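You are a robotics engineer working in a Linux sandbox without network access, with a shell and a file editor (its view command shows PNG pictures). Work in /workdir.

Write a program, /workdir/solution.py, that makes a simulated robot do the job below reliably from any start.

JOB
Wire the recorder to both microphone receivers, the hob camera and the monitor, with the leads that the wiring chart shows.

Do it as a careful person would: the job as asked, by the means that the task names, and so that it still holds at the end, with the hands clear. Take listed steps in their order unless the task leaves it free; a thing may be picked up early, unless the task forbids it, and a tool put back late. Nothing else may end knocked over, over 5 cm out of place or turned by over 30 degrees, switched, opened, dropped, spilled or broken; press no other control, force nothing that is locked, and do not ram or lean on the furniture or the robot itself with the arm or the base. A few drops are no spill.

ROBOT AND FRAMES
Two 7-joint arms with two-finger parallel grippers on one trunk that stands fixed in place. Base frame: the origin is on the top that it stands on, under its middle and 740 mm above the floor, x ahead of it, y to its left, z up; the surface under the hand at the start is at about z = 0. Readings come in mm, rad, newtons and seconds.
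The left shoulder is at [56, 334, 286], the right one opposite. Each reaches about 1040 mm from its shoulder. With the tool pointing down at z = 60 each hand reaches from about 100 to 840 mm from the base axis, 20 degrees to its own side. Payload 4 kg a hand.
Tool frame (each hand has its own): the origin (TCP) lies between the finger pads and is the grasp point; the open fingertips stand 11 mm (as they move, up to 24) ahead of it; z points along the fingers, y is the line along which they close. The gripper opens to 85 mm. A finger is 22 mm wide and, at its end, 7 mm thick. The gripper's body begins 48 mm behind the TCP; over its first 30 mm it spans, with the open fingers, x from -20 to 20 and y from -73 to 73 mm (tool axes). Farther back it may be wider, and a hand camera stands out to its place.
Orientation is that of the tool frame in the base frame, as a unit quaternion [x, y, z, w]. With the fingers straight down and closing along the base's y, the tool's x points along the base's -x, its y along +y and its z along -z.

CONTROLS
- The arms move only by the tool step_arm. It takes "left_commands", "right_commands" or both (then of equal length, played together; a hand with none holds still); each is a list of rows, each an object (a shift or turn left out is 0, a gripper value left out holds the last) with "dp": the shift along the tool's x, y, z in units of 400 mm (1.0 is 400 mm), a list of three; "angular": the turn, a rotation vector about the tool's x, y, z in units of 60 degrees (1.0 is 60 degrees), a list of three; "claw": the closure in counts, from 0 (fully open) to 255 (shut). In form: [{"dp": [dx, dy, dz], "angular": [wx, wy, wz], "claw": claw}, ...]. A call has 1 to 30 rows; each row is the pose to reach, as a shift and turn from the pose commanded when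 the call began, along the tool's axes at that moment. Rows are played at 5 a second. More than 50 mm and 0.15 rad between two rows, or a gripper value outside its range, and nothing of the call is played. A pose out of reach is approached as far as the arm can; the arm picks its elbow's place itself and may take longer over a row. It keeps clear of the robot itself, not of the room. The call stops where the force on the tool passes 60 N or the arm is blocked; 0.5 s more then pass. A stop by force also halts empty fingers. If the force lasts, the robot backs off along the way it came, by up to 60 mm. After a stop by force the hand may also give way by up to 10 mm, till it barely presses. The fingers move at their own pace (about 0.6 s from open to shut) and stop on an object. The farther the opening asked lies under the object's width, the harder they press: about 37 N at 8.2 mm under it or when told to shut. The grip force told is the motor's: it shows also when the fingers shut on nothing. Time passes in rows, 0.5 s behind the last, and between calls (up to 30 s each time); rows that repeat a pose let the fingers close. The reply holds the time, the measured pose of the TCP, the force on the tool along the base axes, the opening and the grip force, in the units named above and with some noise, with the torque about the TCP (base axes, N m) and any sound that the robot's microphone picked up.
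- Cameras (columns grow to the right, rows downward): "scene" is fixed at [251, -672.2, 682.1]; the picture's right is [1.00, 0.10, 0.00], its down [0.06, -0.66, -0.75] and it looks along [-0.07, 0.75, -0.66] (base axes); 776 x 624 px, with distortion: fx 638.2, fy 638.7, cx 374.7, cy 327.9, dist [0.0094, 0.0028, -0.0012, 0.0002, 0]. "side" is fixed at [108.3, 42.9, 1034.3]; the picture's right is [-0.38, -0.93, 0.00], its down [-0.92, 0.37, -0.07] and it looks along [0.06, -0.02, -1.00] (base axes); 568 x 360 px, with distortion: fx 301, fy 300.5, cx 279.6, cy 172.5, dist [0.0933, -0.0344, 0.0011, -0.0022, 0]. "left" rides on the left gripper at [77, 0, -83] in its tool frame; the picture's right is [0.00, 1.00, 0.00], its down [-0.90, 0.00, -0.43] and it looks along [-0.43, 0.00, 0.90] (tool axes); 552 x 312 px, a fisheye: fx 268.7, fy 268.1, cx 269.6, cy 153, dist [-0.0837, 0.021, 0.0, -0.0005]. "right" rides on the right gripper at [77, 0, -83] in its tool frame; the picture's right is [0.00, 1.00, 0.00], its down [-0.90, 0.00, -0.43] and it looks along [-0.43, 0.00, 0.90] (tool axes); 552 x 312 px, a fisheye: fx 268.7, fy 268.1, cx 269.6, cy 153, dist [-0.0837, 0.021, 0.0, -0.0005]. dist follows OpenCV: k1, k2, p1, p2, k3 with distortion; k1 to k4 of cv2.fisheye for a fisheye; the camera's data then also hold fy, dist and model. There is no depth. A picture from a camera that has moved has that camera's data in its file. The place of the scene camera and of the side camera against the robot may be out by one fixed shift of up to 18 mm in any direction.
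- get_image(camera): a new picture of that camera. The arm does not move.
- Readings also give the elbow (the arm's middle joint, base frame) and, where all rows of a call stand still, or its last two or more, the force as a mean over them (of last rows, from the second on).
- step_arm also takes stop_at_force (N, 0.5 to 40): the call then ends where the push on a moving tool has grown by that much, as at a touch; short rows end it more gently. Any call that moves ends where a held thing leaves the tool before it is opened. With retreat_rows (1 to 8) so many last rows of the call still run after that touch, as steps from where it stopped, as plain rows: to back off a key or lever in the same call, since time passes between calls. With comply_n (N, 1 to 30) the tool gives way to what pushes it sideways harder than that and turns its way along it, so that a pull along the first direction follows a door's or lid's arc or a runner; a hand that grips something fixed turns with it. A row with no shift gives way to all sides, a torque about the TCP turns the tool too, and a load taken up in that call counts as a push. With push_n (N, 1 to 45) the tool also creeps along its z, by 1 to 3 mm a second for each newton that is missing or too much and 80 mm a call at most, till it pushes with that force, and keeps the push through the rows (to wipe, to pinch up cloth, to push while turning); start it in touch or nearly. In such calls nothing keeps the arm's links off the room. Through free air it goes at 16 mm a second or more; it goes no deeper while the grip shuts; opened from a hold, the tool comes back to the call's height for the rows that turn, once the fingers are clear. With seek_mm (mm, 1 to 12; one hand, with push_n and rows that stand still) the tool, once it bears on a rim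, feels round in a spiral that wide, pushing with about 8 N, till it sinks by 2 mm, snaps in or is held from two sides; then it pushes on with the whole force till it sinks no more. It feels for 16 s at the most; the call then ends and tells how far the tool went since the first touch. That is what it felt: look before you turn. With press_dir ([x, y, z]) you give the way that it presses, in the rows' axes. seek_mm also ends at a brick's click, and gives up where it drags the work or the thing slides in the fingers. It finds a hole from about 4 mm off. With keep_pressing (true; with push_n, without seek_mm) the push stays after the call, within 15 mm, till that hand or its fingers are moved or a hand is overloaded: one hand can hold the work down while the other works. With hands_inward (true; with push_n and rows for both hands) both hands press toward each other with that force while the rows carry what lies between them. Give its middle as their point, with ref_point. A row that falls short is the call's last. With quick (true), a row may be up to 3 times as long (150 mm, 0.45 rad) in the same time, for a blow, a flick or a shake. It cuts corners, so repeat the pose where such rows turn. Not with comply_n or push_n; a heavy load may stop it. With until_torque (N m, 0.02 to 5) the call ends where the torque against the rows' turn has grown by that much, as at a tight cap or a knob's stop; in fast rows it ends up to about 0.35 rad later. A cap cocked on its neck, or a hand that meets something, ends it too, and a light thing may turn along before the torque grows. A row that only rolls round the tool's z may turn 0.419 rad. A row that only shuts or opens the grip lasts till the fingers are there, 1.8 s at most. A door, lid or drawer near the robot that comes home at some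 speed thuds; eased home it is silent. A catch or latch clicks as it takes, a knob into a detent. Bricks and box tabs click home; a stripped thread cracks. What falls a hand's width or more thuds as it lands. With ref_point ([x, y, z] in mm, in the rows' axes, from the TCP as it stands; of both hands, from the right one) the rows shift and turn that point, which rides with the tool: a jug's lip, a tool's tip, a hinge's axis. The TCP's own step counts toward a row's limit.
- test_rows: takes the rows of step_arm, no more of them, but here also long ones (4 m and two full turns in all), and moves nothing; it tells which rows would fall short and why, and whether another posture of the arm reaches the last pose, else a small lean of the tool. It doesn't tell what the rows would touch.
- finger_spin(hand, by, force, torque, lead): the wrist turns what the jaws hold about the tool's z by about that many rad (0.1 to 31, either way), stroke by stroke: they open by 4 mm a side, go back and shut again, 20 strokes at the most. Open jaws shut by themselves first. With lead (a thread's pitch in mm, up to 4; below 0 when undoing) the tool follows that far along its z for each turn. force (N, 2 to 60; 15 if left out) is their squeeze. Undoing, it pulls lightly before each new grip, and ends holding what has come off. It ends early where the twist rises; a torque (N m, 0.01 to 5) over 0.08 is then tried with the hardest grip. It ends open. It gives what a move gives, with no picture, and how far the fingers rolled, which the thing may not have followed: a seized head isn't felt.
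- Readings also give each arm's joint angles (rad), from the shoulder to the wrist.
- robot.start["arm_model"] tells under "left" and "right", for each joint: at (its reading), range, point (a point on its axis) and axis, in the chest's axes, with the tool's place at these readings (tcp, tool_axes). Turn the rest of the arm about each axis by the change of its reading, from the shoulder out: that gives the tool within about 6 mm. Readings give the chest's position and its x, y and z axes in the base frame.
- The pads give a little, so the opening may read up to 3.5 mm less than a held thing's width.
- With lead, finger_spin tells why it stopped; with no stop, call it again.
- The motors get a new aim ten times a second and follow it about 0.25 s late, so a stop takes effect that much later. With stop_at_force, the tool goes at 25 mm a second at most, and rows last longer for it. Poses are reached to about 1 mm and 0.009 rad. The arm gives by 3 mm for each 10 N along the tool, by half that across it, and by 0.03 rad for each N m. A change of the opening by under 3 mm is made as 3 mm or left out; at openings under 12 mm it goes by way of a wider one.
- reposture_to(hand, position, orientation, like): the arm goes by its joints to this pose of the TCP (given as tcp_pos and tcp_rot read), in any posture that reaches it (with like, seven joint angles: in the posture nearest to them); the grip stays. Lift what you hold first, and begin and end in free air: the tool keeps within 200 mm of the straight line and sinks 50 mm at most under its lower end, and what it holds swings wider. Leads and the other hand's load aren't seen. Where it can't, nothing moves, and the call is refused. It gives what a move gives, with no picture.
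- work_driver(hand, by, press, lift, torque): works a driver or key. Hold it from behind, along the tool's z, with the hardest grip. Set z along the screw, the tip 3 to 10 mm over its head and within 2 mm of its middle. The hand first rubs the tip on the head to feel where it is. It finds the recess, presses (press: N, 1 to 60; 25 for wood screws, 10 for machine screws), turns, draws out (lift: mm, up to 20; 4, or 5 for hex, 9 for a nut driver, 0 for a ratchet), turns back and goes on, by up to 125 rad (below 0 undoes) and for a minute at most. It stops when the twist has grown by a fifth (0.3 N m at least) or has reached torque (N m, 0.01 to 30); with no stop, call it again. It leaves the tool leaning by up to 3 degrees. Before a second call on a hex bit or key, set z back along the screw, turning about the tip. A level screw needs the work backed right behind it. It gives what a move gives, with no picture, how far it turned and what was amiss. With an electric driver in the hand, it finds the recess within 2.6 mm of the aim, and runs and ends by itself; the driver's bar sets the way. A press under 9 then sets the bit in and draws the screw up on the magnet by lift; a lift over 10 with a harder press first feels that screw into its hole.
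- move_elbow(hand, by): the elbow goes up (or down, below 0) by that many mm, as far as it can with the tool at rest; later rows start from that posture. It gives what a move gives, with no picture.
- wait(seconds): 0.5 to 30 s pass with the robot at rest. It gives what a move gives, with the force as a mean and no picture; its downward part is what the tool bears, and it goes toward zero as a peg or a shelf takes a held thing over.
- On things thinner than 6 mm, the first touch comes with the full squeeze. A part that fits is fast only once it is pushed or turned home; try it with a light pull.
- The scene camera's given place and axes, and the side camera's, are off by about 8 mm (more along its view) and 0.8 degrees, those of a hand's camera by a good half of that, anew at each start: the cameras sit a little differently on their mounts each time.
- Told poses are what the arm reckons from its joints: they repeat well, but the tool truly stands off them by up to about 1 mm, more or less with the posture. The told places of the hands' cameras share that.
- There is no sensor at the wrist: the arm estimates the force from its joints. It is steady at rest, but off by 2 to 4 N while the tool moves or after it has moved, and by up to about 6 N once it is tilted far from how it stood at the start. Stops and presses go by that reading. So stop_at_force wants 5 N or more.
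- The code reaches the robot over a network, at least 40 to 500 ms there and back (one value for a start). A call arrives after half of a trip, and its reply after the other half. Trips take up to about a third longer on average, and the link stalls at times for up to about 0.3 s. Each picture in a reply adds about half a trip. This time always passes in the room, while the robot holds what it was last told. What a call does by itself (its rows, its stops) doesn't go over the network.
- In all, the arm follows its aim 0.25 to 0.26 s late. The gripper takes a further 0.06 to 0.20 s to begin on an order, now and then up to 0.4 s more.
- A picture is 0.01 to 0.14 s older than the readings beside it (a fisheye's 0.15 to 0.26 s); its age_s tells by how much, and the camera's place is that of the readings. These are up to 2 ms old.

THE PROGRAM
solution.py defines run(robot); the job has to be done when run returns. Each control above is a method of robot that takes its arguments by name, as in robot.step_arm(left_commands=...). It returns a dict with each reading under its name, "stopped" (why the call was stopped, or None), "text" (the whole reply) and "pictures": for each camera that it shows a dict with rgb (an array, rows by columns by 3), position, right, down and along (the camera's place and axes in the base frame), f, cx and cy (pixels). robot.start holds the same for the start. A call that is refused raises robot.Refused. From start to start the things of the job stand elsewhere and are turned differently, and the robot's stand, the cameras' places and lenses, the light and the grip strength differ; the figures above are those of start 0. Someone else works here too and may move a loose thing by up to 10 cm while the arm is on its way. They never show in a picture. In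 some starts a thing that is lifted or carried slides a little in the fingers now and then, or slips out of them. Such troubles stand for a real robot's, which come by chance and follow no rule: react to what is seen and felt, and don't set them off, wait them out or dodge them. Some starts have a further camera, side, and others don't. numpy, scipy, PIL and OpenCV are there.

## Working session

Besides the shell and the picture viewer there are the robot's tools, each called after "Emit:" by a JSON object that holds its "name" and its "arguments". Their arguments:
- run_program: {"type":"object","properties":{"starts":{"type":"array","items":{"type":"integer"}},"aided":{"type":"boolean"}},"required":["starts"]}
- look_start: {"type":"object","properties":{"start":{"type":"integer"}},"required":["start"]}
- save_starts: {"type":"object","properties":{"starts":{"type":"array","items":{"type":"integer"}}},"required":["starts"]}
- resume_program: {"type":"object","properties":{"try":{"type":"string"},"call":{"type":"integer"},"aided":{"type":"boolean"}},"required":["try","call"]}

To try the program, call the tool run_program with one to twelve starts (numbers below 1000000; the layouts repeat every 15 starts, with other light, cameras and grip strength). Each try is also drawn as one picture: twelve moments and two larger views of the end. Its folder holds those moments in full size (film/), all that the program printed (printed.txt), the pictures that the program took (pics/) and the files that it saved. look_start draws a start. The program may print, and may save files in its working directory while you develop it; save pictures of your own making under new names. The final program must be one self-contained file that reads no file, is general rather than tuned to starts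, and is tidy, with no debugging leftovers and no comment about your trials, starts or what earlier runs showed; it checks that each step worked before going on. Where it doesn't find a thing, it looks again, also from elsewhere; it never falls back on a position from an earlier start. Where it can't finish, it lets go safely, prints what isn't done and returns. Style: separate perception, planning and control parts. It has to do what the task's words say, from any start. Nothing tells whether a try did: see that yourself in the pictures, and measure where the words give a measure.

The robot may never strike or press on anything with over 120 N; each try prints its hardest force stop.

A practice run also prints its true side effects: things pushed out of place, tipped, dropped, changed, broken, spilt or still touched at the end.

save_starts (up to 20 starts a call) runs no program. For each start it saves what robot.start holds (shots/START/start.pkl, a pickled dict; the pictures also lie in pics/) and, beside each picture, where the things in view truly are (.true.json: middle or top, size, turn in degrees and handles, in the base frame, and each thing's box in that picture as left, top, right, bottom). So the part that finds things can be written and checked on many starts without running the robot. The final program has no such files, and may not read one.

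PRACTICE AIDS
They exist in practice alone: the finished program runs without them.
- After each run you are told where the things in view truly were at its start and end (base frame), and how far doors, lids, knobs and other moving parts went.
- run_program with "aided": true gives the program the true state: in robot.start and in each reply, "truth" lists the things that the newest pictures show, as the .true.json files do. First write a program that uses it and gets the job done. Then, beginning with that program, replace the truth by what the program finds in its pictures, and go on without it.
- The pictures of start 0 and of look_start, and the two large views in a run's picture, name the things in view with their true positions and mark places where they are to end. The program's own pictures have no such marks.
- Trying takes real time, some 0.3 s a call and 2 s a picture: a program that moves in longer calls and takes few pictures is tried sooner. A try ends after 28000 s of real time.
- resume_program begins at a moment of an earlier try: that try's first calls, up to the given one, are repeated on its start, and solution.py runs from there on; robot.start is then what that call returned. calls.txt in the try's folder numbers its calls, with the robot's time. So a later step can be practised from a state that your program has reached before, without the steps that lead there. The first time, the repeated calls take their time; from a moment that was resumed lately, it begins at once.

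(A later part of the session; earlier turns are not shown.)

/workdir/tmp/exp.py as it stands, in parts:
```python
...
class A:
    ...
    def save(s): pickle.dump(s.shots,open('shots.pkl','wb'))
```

Emit:
{"name": "run_program", "arguments": {"starts": [150,151,152,153,154,155,156,157,158,159,160,161]}}

```text
start 150: the program ran to its end; ended at 650 s after 348 calls; force stops 0; side effects: none; picture: runs/028_start150/film.png
truly, at the start (base frame, mm): blue lead middle [192.0, 316.0, 4.0]; blue jack plug middle [234.0, 172.0, 8.0], turned -178.0 degrees; blue jack plug middle [192.0, 154.0, 8.0], turned -175.0 degrees; red lead middle [153.0, 249.0, 3.0]; red jack plug middle [109.0, 97.0, 8.0], turned 155.0 degrees; red jack plug middle [66.0, 118.0, 8.0], turned 156.0 degrees; yellow lead middle [224.0, -139.0, 5.0]; yellow video plug middle [254.0, 4.0, 6.0], turned 0.0 degrees; yellow video plug middle [206.0, 9.0, 6.0], turned -7.0 degrees; green lead middle [191.0, -208.0, 3.0]; green video plug middle [120.0, -81.0, 6.0], turned 38.0 degrees; green video plug middle [87.0, -103.0, 6.0], turned 35.0 degrees; wiring chart middle [613.0, -50.0, 178.0], turned -94.0 degrees
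truly, at the end (base frame, mm): blue lead middle [184.0, 203.0, 20.0]; blue jack plug middle [313.0, 345.0, 42.0], turned -90.0 degrees; blue jack plug middle [313.0, 39.0, 42.0], turned -91.0 degrees; red lead middle [161.0, 159.0, 20.0]; red jack plug middle [312.0, 225.0, 42.0], turned -90.0 degrees; red jack plug middle [313.0, 87.0, 42.0], turned -90.0 degrees; yellow lead middle [185.0, -174.0, 22.0]; yellow video plug middle [302.0, -310.0, 42.0], turned -90.0 degrees; yellow video plug middle [302.0, -9.0, 42.0], turned -90.0 degrees; green lead middle [161.0, -128.0, 21.0]; green video plug middle [302.0, -185.0, 41.0], turned -90.0 degrees; green video plug middle [302.0, -57.0, 42.0], turned -90.0 degrees; press handle middle [380.0, 710.0, 12.0], turned -90.0 degrees; press spindle middle [380.0, 870.0, 56.0], turned -90.0 degrees
All four leads are plugged in at both ends.

start 151: the program ran to its end; ended at 849 s after 392 calls; force stops 0; side effects: none; picture: runs/028_start151/film.png
truly, at the start (base frame, mm): blue lead middle [258.0, 286.0, 3.0]; blue jack plug middle [299.0, 133.0, 8.0], turned -174.0 degrees; blue jack plug middle [251.0, 128.0, 8.0], turned -174.0 degrees; red lead middle [166.0, 311.0, 3.0]; red jack plug middle [142.0, 155.0, 8.0], turned 163.0 degrees; red jack plug middle [96.0, 169.0, 8.0], turned 163.0 degrees; yellow lead middle [242.0, -130.0, 3.0]; yellow video plug middle [223.0, 16.0, 6.0], turned 17.0 degrees; yellow video plug middle [177.0, 2.0, 6.0], turned 17.0 degrees; green lead middle [204.0, -311.0, 3.0]; green video plug middle [152.0, -173.0, 6.0], turned 30.0 degrees; green video plug middle [111.0, -197.0, 6.0], turned 30.0 degrees; wiring chart middle [632.0, -51.0, 178.0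], turned -89.0 degrees
truly, at the end (base frame, mm): blue lead middle [182.0, 192.0, 21.0]; blue jack plug middle [313.0, 345.0, 42.0], turned -90.0 degrees; blue jack plug middle [313.0, 39.0, 42.0], turned -90.0 degrees; red lead middle [163.0, 168.0, 18.0]; red jack plug middle [313.0, 225.0, 42.0], turned -90.0 degrees; red jack plug middle [313.0, 87.0, 42.0], turned -90.0 degrees; yellow lead middle [248.0, -189.0, 23.0]; yellow video plug middle [302.0, -310.0, 43.0], turned -90.0 degrees; yellow video plug middle [302.0, -9.0, 42.0], turned -90.0 degrees; green lead middle [161.0, -126.0, 20.0]; green video plug middle [303.0, -185.0, 42.0], turned -90.0 degrees; green video plug middle [303.0, -57.0, 42.0], turned -90.0 degrees; press handle middle [380.0, 710.0, 12.0], turned -90.0 degrees; press spindle middle [380.0, 870.0, 56.0], turned -90.0 degrees
All four leads are plugged in at both ends.

start 152: the program ran to its end; ended at 721 s after 343 calls; force stops 0; side effects: none; picture: runs/028_start152/film.png
truly, at the start (base frame, mm): blue lead middle [246.0, 285.0, 3.0]; blue jack plug middle [282.0, 131.0, 8.0], turned -176.0 degrees; blue jack plug middle [234.0, 128.0, 8.0], turned -176.0 degrees; red lead middle [103.0, 135.0, 3.0]; red jack plug middle [142.0, -17.0, 8.0], turned -174.0 degrees; red jack plug middle [95.0, -22.0, 8.0], turned -174.0 degrees; yellow lead middle [265.0, -191.0, 3.0]; yellow video plug middle [242.0, -44.0, 6.0], turned 25.0 degrees; yellow video plug middle [199.0, -64.0, 6.0], turned 25.0 degrees; green lead middle [175.0, -243.0, 3.0]; green video plug middle [124.0, -105.0, 6.0], turned 30.0 degrees; green video plug middle [82.0, -129.0, 6.0], turned 30.0 degrees; wiring chart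 middle [607.0, 3.0, 178.0], turned -85.0 degrees
truly, at the end (base frame, mm): blue lead middle [182.0, 193.0, 20.0]; blue jack plug middle [313.0, 345.0, 42.0], turned -90.0 degrees; blue jack plug middle [313.0, 39.0, 42.0], turned -90.0 degrees; red lead middle [162.0, 158.0, 19.0]; red jack plug middle [313.0, 225.0, 42.0], turned -90.0 degrees; red jack plug middle [313.0, 87.0, 42.0], turned -90.0 degrees; yellow lead middle [248.0, -188.0, 26.0]; yellow video plug middle [302.0, -310.0, 43.0], turned -90.0 degrees; yellow video plug middle [302.0, -9.0, 43.0], turned -90.0 degrees; green lead middle [161.0, -123.0, 21.0]; green video plug middle [302.0, -185.0, 42.0], turned -90.0 degrees; green video plug middle [302.0, -57.0, 42.0], turned -90.0 degrees; press handle middle [380.0, 710.0, 12.0], turned -90.0 degrees
All four leads are plugged in at both ends.

start 153: the program ran to its end; ended at 744 s after 381 calls; force stops 0; side effects: none; picture: runs/028_start153/film.png
truly, at the start (base frame, mm): blue lead middle [284.0, 242.0, 3.0]; blue jack plug middle [302.0, 85.0, 8.0], turned 178.0 degrees; blue jack plug middle [254.0, 87.0, 8.0], turned 178.0 degrees; red lead middle [192.0, 275.0, 3.0]; red jack plug middle [146.0, 125.0, 8.0], turned 154.0 degrees; red jack plug middle [103.0, 146.0, 8.0], turned 154.0 degrees; yellow lead middle [273.0, -279.0, 3.0]; yellow video plug middle [255.0, -131.0, 6.0], turned 21.0 degrees; yellow video plug middle [210.0, -148.0, 6.0], turned 21.0 degrees; green lead middle [66.0, -135.0, 3.0]; green video plug middle [155.0, -17.0, 6.0], turned -28.0 degrees; green video plug middle [113.0, 5.0, 6.0], turned -28.0 degrees; wiring chart middle [615.0, 15.0, 178.0], turned -108.0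 degrees
truly, at the end (base frame, mm): blue lead middle [183.0, 194.0, 21.0]; blue jack plug middle [313.0, 345.0, 42.0], turned -90.0 degrees; blue jack plug middle [313.0, 39.0, 42.0], turned -90.0 degrees; red lead middle [163.0, 166.0, 18.0]; red jack plug middle [313.0, 225.0, 42.0], turned -90.0 degrees; red jack plug middle [313.0, 87.0, 42.0], turned -90.0 degrees; yellow lead middle [180.0, -158.0, 20.0]; yellow video plug middle [302.0, -310.0, 42.0], turned -91.0 degrees; yellow video plug middle [303.0, -9.0, 42.0], turned -90.0 degrees; green lead middle [161.0, -123.0, 21.0]; green video plug middle [302.0, -185.0, 42.0], turned -90.0 degrees; green video plug middle [302.0, -57.0, 43.0], turned -90.0 degrees; press handle middle [380.0, 710.0, 12.0], turned -90.0 degrees; press spindle middle [380.0, 870.0, 56.0], turned -90.0 degrees
All four leads are plugged in at both ends.

start 154: the program ran to its end; ended at 724 s after 376 calls; force stops 0; side effects: none; picture: runs/028_start154/film.png
truly, at the start (base frame, mm): blue lead middle [280.0, 272.0, 3.0]; blue jack plug middle [250.0, 114.0, 8.0], turned 145.0 degrees; blue jack plug middle [211.0, 142.0, 8.0], turned 145.0 degrees; red lead middle [76.0, 141.0, 3.0]; red jack plug middle [131.0, -7.0, 8.0], turned -168.0 degrees; red jack plug middle [85.0, -16.0, 8.0], turned -168.0 degrees; yellow lead middle [296.0, -121.0, 34.0]; yellow video plug middle [264.0, 17.0, 6.0], turned 35.0 degrees; yellow video plug middle [224.0, -10.0, 6.0], turned 35.0 degrees; green lead middle [192.0, -298.0, 3.0]; green video plug middle [172.0, -151.0, 6.0], turned 17.0 degrees; green video plug middle [126.0, -166.0, 6.0], turned 17.0 degrees; wiring chart middle [619.0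, 113.0, 178.0], turned -91.0 degrees
truly, at the end (base frame, mm): blue lead middle [182.0, 188.0, 18.0]; blue jack plug middle [313.0, 345.0, 42.0], turned -89.0 degrees; blue jack plug middle [313.0, 39.0, 42.0], turned -91.0 degrees; red lead middle [162.0, 158.0, 19.0]; red jack plug middle [313.0, 225.0, 42.0], turned -90.0 degrees; red jack plug middle [313.0, 87.0, 42.0], turned -90.0 degrees; yellow lead middle [214.0, -170.0, 42.0]; yellow video plug middle [302.0, -310.0, 42.0], turned -90.0 degrees; yellow video plug middle [302.0, -9.0, 42.0], turned 91.0 degrees; green lead middle [161.0, -126.0, 25.0]; green video plug middle [302.0, -185.0, 43.0], turned -90.0 degrees; green video plug middle [302.0, -57.0, 43.0], turned -90.0 degrees; press handle middle [380.0, 710.0, 12.0], turned -90.0 degrees; press spindle middle [380.0, 870.0, 56.0], turned -90.0 degrees
All four leads are plugged in at both ends.

start 155: the program ran to its end; ended at 1065 s after 434 calls; force stops 0; side effects: none; picture: runs/028_start155/film.png
truly, at the start (base frame, mm): blue lead middle [295.0, 595.0, 3.0]; blue jack plug middle [293.0, 435.0, 8.0], turned 154.0 degrees; blue jack plug middle [250.0, 456.0, 8.0], turned 154.0 degrees; red lead middle [62.0, 622.0, 3.0]; red jack plug middle [134.0, 482.0, 8.0], turned -161.0 degrees; red jack plug middle [89.0, 467.0, 8.0], turned -161.0 degrees; yellow lead middle [221.0, 170.0, 3.0]; yellow video plug middle [230.0, 317.0, 6.0], turned 6.0 degrees; yellow video plug middle [182.0, 312.0, 6.0], turned 6.0 degrees; green lead middle [117.0, 90.0, 3.0]; green video plug middle [120.0, 237.0, 6.0], turned 9.0 degrees; green video plug middle [72.0, 230.0, 6.0], turned 9.0 degrees; wiring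 chart middle [605.0, 251.0, 178.0], turned -72.0 degrees
truly, at the end (base frame, mm): blue lead middle [184.0, 482.0, 22.0]; blue jack plug middle [313.0, 645.0, 42.0], turned -90.0 degrees; blue jack plug middle [313.0, 339.0, 42.0], turned -90.0 degrees; red lead middle [163.0, 466.0, 20.0]; red jack plug middle [313.0, 525.0, 42.0], turned -90.0 degrees; red jack plug middle [313.0, 387.0, 42.0], turned -90.0 degrees; yellow lead middle [183.0, 131.0, 22.0]; yellow video plug middle [302.0, -10.0, 42.0], turned -90.0 degrees; yellow video plug middle [302.0, 291.0, 42.0], turned -89.0 degrees; green lead middle [160.0, 178.0, 22.0]; green video plug middle [302.0, 243.0, 42.0], turned -90.0 degrees
All four leads are plugged in at both ends.

start 156: the program ran to its end; ended at 1142 s after 571 calls; force stops 0; side effects: none; picture: runs/028_start156/film.png
truly, at the start (base frame, mm): blue lead middle [287.0, 547.0, 3.0]; blue jack plug middle [284.0, 387.0, 8.0], turned 162.0 degrees; blue jack plug middle [238.0, 402.0, 8.0], turned 162.0 degrees; red lead middle [102.0, 593.0, 3.0]; red jack plug middle [115.0, 436.0, 8.0], turned 176.0 degrees; red jack plug middle [67.0, 440.0, 8.0], turned 176.0 degrees; yellow lead middle [312.0, 137.0, 34.0]; yellow video plug middle [289.0, 271.0, 6.0], turned 21.0 degrees; yellow video plug middle [244.0, 254.0, 6.0], turned 21.0 degrees; green lead middle [172.0, 43.0, 3.0]; green video plug middle [168.0, 191.0, 6.0], turned 11.0 degrees; green video plug middle [121.0, 181.0, 6.0], turned 11.0 degrees; wiring chart middle [594.0, 253.0, 178.0], turned -101.0 degrees
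truly, at the end (base frame, mm): blue lead middle [210.0, 493.0, 20.0]; blue jack plug middle [313.0, 339.0, 42.0], turned -90.0 degrees; blue jack plug middle [313.0, 645.0, 42.0], turned -90.0 degrees; red lead middle [162.0, 458.0, 20.0]; red jack plug middle [313.0, 525.0, 42.0], turned -90.0 degrees; red jack plug middle [313.0, 387.0, 42.0], turned -90.0 degrees; yellow lead middle [275.0, 121.0, 32.0]; yellow video plug middle [302.0, -10.0, 42.0], turned -90.0 degrees; yellow video plug middle [302.0, 291.0, 42.0], turned -90.0 degrees; green lead middle [160.0, 180.0, 21.0]; green video plug middle [302.0, 116.0, 43.0], turned -94.0 degrees; green video plug middle [302.0, 243.0, 43.0], turned -90.0 degrees
The blue lead: something lies in the place that was to be free.
The yellow lead: the plug is back to front.
All four leads are plugged in at both ends.

start 157: the program ran to its end; ended at 766 s after 377 calls; force stops 0; side effects: none; picture: runs/028_start157/film.png
truly, at the start (base frame, mm): blue lead middle [267.0, 290.0, 3.0]; blue jack plug middle [257.0, 131.0, 8.0], turned 163.0 degrees; blue jack plug middle [210.0, 145.0, 8.0], turned 163.0 degrees; red lead middle [95.0, 147.0, 3.0]; red jack plug middle [177.0, 13.0, 8.0], turned -157.0 degrees; red jack plug middle [133.0, -6.0, 8.0], turned -157.0 degrees; yellow lead middle [284.0, -134.0, 3.0]; yellow video plug middle [301.0, 15.0, 6.0], turned 15.0 degrees; yellow video plug middle [255.0, 3.0, 6.0], turned 15.0 degrees; green lead middle [165.0, -275.0, 3.0]; green video plug middle [175.0, -128.0, 6.0], turned 6.0 degrees; green video plug middle [127.0, -133.0, 6.0], turned 6.0 degrees; wiring chart middle [605.0, 46.0, 178.0], turned -83.0 degrees
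truly, at the end (base frame, mm): blue lead middle [182.0, 191.0, 19.0]; blue jack plug middle [313.0, 345.0, 42.0], turned -90.0 degrees; blue jack plug middle [313.0, 39.0, 42.0], turned -90.0 degrees; red lead middle [162.0, 158.0, 20.0]; red jack plug middle [313.0, 225.0, 42.0], turned -90.0 degrees; red jack plug middle [313.0, 87.0, 42.0], turned -90.0 degrees; yellow lead middle [179.0, -152.0, 21.0]; yellow video plug middle [302.0, -310.0, 42.0], turned -91.0 degrees; yellow video plug middle [302.0, -9.0, 42.0], turned -89.0 degrees; green lead middle [162.0, -131.0, 19.0]; green video plug middle [302.0, -185.0, 42.0], turned -90.0 degrees; green video plug middle [302.0, -57.0, 42.0], turned -90.0 degrees; press handle middle [380.0, 710.0, 12.0], turned -90.0 degrees; press spindle middle [380.0, 870.0, 56.0], turned -90.0 degrees
All four leads are plugged in at both ends.

start 158: the program ran to its end; ended at 1110 s after 497 calls; force stops 0; side effects: none; picture: runs/028_start158/film.png
truly, at the start (base frame, mm): blue lead middle [154.0, 580.0, 7.0]; blue jack plug middle [237.0, 446.0, 7.0], turned 33.0 degrees; blue jack plug middle [194.0, 435.0, 8.0], turned 12.0 degrees; red lead middle [120.0, 591.0, 4.0]; red jack plug middle [143.0, 438.0, 7.0], turned -178.0 degrees; red jack plug middle [94.0, 433.0, 7.0], turned -178.0 degrees; yellow lead middle [276.0, 44.0, 3.0]; yellow video plug middle [256.0, 193.0, 6.0], turned 27.0 degrees; yellow video plug middle [213.0, 171.0, 6.0], turned 27.0 degrees; green lead middle [112.0, 178.0, 3.0]; green video plug middle [211.0, 287.0, 6.0], turned -33.0 degrees; green video plug middle [171.0, 313.0, 6.0], turned -33.0 degrees; wiring chart middle [604.0, 220.0, 178.0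], turned -96.0 degrees
truly, at the end (base frame, mm): blue lead middle [208.0, 492.0, 26.0]; blue jack plug middle [313.0, 645.0, 42.0], turned 90.0 degrees; blue jack plug middle [313.0, 339.0, 42.0], turned 90.0 degrees; red lead middle [162.0, 461.0, 21.0]; red jack plug middle [313.0, 525.0, 42.0], turned -90.0 degrees; red jack plug middle [313.0, 387.0, 42.0], turned -90.0 degrees; yellow lead middle [181.0, 145.0, 20.0]; yellow video plug middle [302.0, -10.0, 42.0], turned -90.0 degrees; yellow video plug middle [302.0, 290.0, 42.0], turned -88.0 degrees; green lead middle [161.0, 176.0, 20.0]; green video plug middle [302.0, 115.0, 42.0], turned -90.0 degrees; green video plug middle [302.0, 243.0, 42.0], turned -90.0 degrees
All four leads are plugged in at both ends.

start 159: the program ran to its end; ended at 964 s after 466 calls; force stops 0; side effects: none; picture: runs/028_start159/film.png
truly, at the start (base frame, mm): blue lead middle [292.0, 335.0, 3.0]; blue jack plug middle [271.0, 176.0, 8.0], turned 149.0 degrees; blue jack plug middle [229.0, 201.0, 8.0], turned 149.0 degrees; red lead middle [23.0, 187.0, 3.0]; red jack plug middle [138.0, 79.0, 8.0], turned -142.0 degrees; red jack plug middle [100.0, 49.0, 8.0], turned -142.0 degrees; yellow lead middle [274.0, -301.0, 3.0]; yellow video plug middle [307.0, -157.0, 6.0], turned -4.0 degrees; yellow video plug middle [259.0, -154.0, 6.0], turned -4.0 degrees; green lead middle [224.0, -174.0, 3.0]; green video plug middle [225.0, -23.0, 6.0], turned 25.0 degrees; green video plug middle [181.0, -44.0, 6.0], turned 25.0 degrees; wiring chart middle [622.0, 41.0, 178.0], turned -87.0 degrees
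truly, at the end (base frame, mm): blue lead middle [183.0, 187.0, 18.0]; blue jack plug middle [313.0, 345.0, 42.0], turned -90.0 degrees; blue jack plug middle [313.0, 39.0, 42.0], turned -90.0 degrees; red lead middle [162.0, 158.0, 19.0]; red jack plug middle [313.0, 225.0, 42.0], turned -90.0 degrees; red jack plug middle [313.0, 87.0, 42.0], turned -90.0 degrees; yellow lead middle [182.0, -172.0, 22.0]; yellow video plug middle [302.0, -309.0, 42.0], turned -92.0 degrees; yellow video plug middle [302.0, -11.0, 42.0], turned -84.0 degrees; green lead middle [172.0, -132.0, 23.0]; green video plug middle [302.0, -57.0, 42.0], turned -90.0 degrees; green video plug middle [302.0, -185.0, 43.0], turned -90.0 degrees; press handle middle [380.0, 710.0, 12.0], turned -90.0 degrees; press spindle middle [380.0, 870.0, 56.0], turned -90.0 degrees
The green lead: the fingers met something 6 mm too early.
The green lead: the fingers met something 6 mm too early.
All four leads are plugged in at both ends.

start 160: the program ran to its end; ended at 989 s after 505 calls; force stops 0; side effects: none; picture: runs/028_start160/film.png
truly, at the start (base frame, mm): blue lead middle [327.0, 207.0, 36.0]; blue jack plug middle [275.0, 73.0, 8.0], turned 152.0 degrees; blue jack plug middle [231.0, 96.0, 7.0], turned 152.0 degrees; red lead middle [212.0, 319.0, 3.0]; red jack plug middle [158.0, 172.0, 8.0], turned 151.0 degrees; red jack plug middle [116.0, 195.0, 8.0], turned 151.0 degrees; yellow lead middle [214.0, -206.0, 3.0]; yellow video plug middle [281.0, -84.0, 6.0], turned -12.0 degrees; yellow video plug middle [241.0, -54.0, 6.0], turned -14.0 degrees; green lead middle [161.0, -238.0, 5.0]; green video plug middle [129.0, -93.0, 6.0], turned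 20.0 degrees; green video plug middle [90.0, -111.0, 6.0], turned 16.0 degrees; wiring chart middle [604.0, 39.0, 178.0], turned -85.0 degrees
truly, at the end (base frame, mm): blue lead middle [215.0, 191.0, 30.0]; blue jack plug middle [313.0, 345.0, 42.0], turned 90.0 degrees; blue jack plug middle [313.0, 39.0, 42.0], turned 90.0 degrees; red lead middle [161.0, 163.0, 22.0]; red jack plug middle [313.0, 225.0, 42.0], turned -90.0 degrees; red jack plug middle [313.0, 87.0, 42.0], turned -90.0 degrees; yellow lead middle [180.0, -163.0, 21.0]; yellow video plug middle [303.0, -310.0, 42.0], turned -90.0 degrees; yellow video plug middle [302.0, -9.0, 42.0], turned -90.0 degrees; green lead middle [162.0, -130.0, 18.0]; green video plug middle [302.0, -185.0, 42.0], turned -90.0 degrees; green video plug middle [302.0, -57.0, 42.0], turned -90.0 degrees; press handle middle [380.0, 710.0, 12.0], turned -90.0 degrees; press spindle middle [380.0, 870.0, 56.0], turned -90.0 degrees
The blue lead: the plug did not go home.
The green lead: the fingers met something 5 mm too early.
All four leads are plugged in at both ends.

start 161: the program ran to its end; ended at 1053 s after 527 calls; force stops 0; side effects: none; picture: runs/028_start161/film.png
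truly, at the start (base frame, mm): blue lead middle [210.0, 534.0, 3.0]; blue jack plug middle [297.0, 404.0, 8.0], turned -158.0 degrees; blue jack plug middle [254.0, 381.0, 8.0], turned -154.0 degrees; red lead middle [176.0, 641.0, 4.0]; red jack plug middle [154.0, 483.0, 8.0], turned 166.0 degrees; red jack plug middle [108.0, 500.0, 8.0], turned 167.0 degrees; yellow lead middle [187.0, 156.0, 3.0]; yellow video plug middle [197.0, 292.0, 6.0], turned -12.0 degrees; yellow video plug middle [150.0, 302.0, 6.0], turned -12.0 degrees; green lead middle [95.0, -4.0, 3.0]; green video plug middle [154.0, 131.0, 6.0], turned -14.0 degrees; green video plug middle [108.0, 143.0, 6.0], turned -14.0 degrees; wiring chart middle [602.0, 415.0, 178.0], turned -93.0 degrees
truly, at the end (base frame, mm): blue lead middle [183.0, 492.0, 19.0]; blue jack plug middle [313.0, 645.0, 42.0], turned -90.0 degrees; blue jack plug middle [313.0, 339.0, 42.0], turned -90.0 degrees; red lead middle [161.0, 458.0, 21.0]; red jack plug middle [313.0, 525.0, 42.0], turned -90.0 degrees; red jack plug middle [313.0, 387.0, 42.0], turned -90.0 degrees; yellow lead middle [181.0, 133.0, 24.0]; yellow video plug middle [302.0, -9.0, 42.0], turned -91.0 degrees; yellow video plug middle [302.0, 291.0, 42.0], turned -89.0 degrees; green lead middle [163.0, 163.0, 18.0]; green video plug middle [302.0, 115.0, 42.0], turned -89.0 degrees; green video plug middle [302.0, 243.0, 42.0], turned -90.0 degrees
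All four leads are plugged in at both ends.
```

```bash
cd /workdir/runs; md5sum ../solution.py; ls 028_start155 028_start155/film; ls 028_start155/pics | grep png | tail -8; ls 028_start159/pics | grep png | tail -14; head -c 600 028_start159/calls.txt
```

```text
47a55aa4ec90defafd2002f7b87f7c2c  ../solution.py
028_start155:
calls.txt
film
film.png
pics
printed.txt
solution.py

028_start155/film:
00_0s.png
01_42s.png
02_78s.png
03_114s.png
04_164s.png
05_238s.png
06_342s.png
07_475s.png
08_683s.png
09_798s.png
10_939s.png
11_1065s.png
434_right.png
444_left.png
453_right.png
463_right.png
471_right.png
475_right.png
480_right.png
488_left.png
424_left.png
440_right.png
443_right.png
451_left.png
461_left.png
470_left.png
473_left.png
476_left.png
483_left.png
493_left.png
501_left.png
506_left.png
511_left.png
517_left.png
1 1.3 s step_arm
2 2.8 s step_arm
3 4.3 s step_arm
4 6.0 s step_arm
5 8.2 s reposture_to
6 10.5 s reposture_to
7 13.1 s reposture_to
8 15.7 s reposture_to
9 16.9 s wait
10 17.1 s get_image
11 19.5 s reposture_to
12 21.6 s reposture_to
13 23.9 s reposture_to
14 26.8 s reposture_to
15 29.2 s reposture_to
16 30.4 s wait
17 30.6 s get_image
18 33.3 s reposture_to
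19 35.5 s reposture_to
20 37.8 s reposture_to
21 39.0 s wait
22 39.2 s get_image
23 41.2 s reposture_to
24 42.5 s wait
25 42.7 s get_image
26 45.6 s reposture_to
27 48.3 s reposture_to
28 50.9 s reposture_to
29 52.2 s wait
30 52.4 s get_i
```

View /workdir/runs/028_start159/film.png

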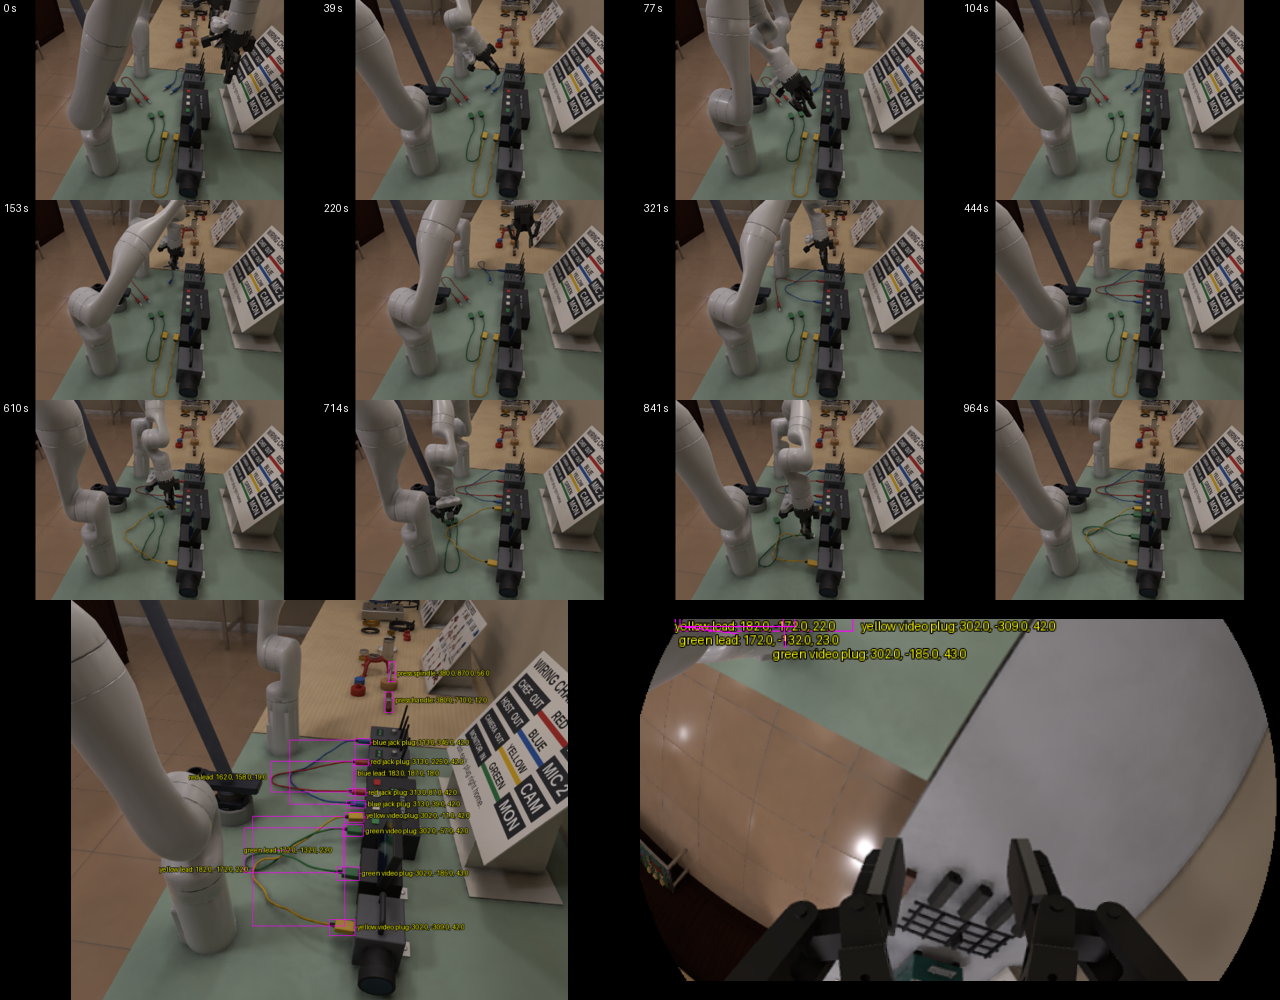

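```bash
cd /workdir && md5sum solution.py && ls runs | tail -15 && ls runs/028_start155/pics | tail -20 && cat runs/028_start155/printed.txt
```

```text
47a55aa4ec90defafd2002f7b87f7c2c  solution.py
027_start90
027_start92
027_start96
028_start150
028_start151
028_start152
028_start153
028_start154
028_start155
028_start156
028_start157
028_start158
028_start159
028_start160
028_start161
423_right.json
423_right.png
431_right.json
431_right.png
434_right.json
434_right.png
444_left.json
444_left.png
453_right.json
453_right.png
463_right.json
463_right.png
471_right.json
471_right.png
475_right.json
475_right.png
480_right.json
480_right.png
488_left.json
488_left.png
All four leads are plugged in at both ends.
```

View /workdir/runs/028_start155/film.png

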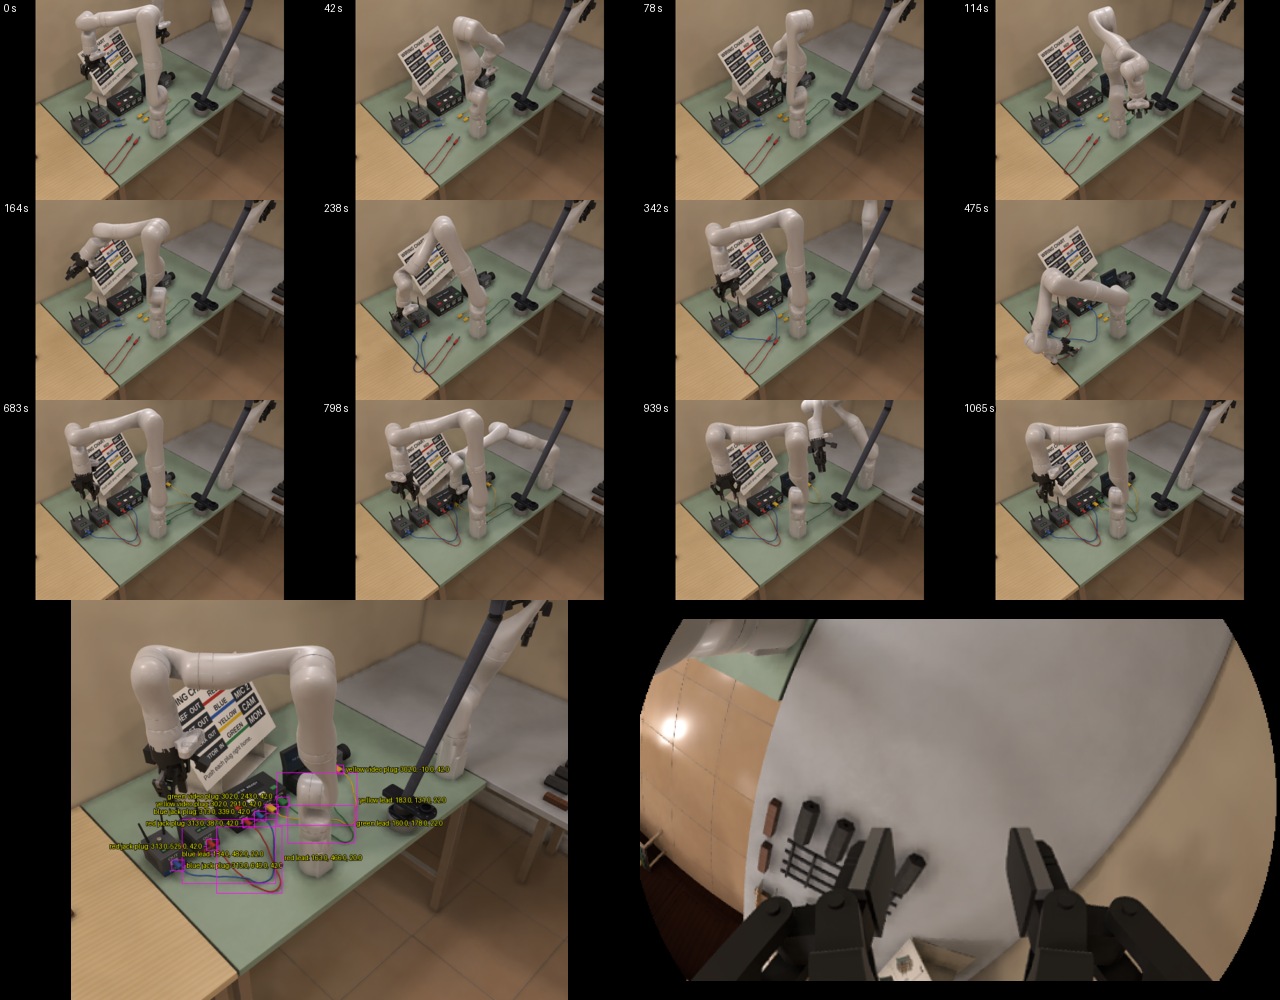

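```bash
cd /workdir && python3 -c "
from PIL import Image
ims=[Image.open(f'runs/028_start155/pics/{n}.png').convert('RGB') for n in ['471_right','475_right','480_right','488_left']]
w,h=ims[0].size
s=1.5
W,H=int(w*s),int(h*s)
o=Image.new('RGB',(2*W,2*H))
for i,m in enumerate(ims): o.paste(m.resize((W,H),Image.LANCZOS),((i%2)*W,(i//2)*H))
o.save('tmp/end155.png')
"
```

```text
(no output)
```

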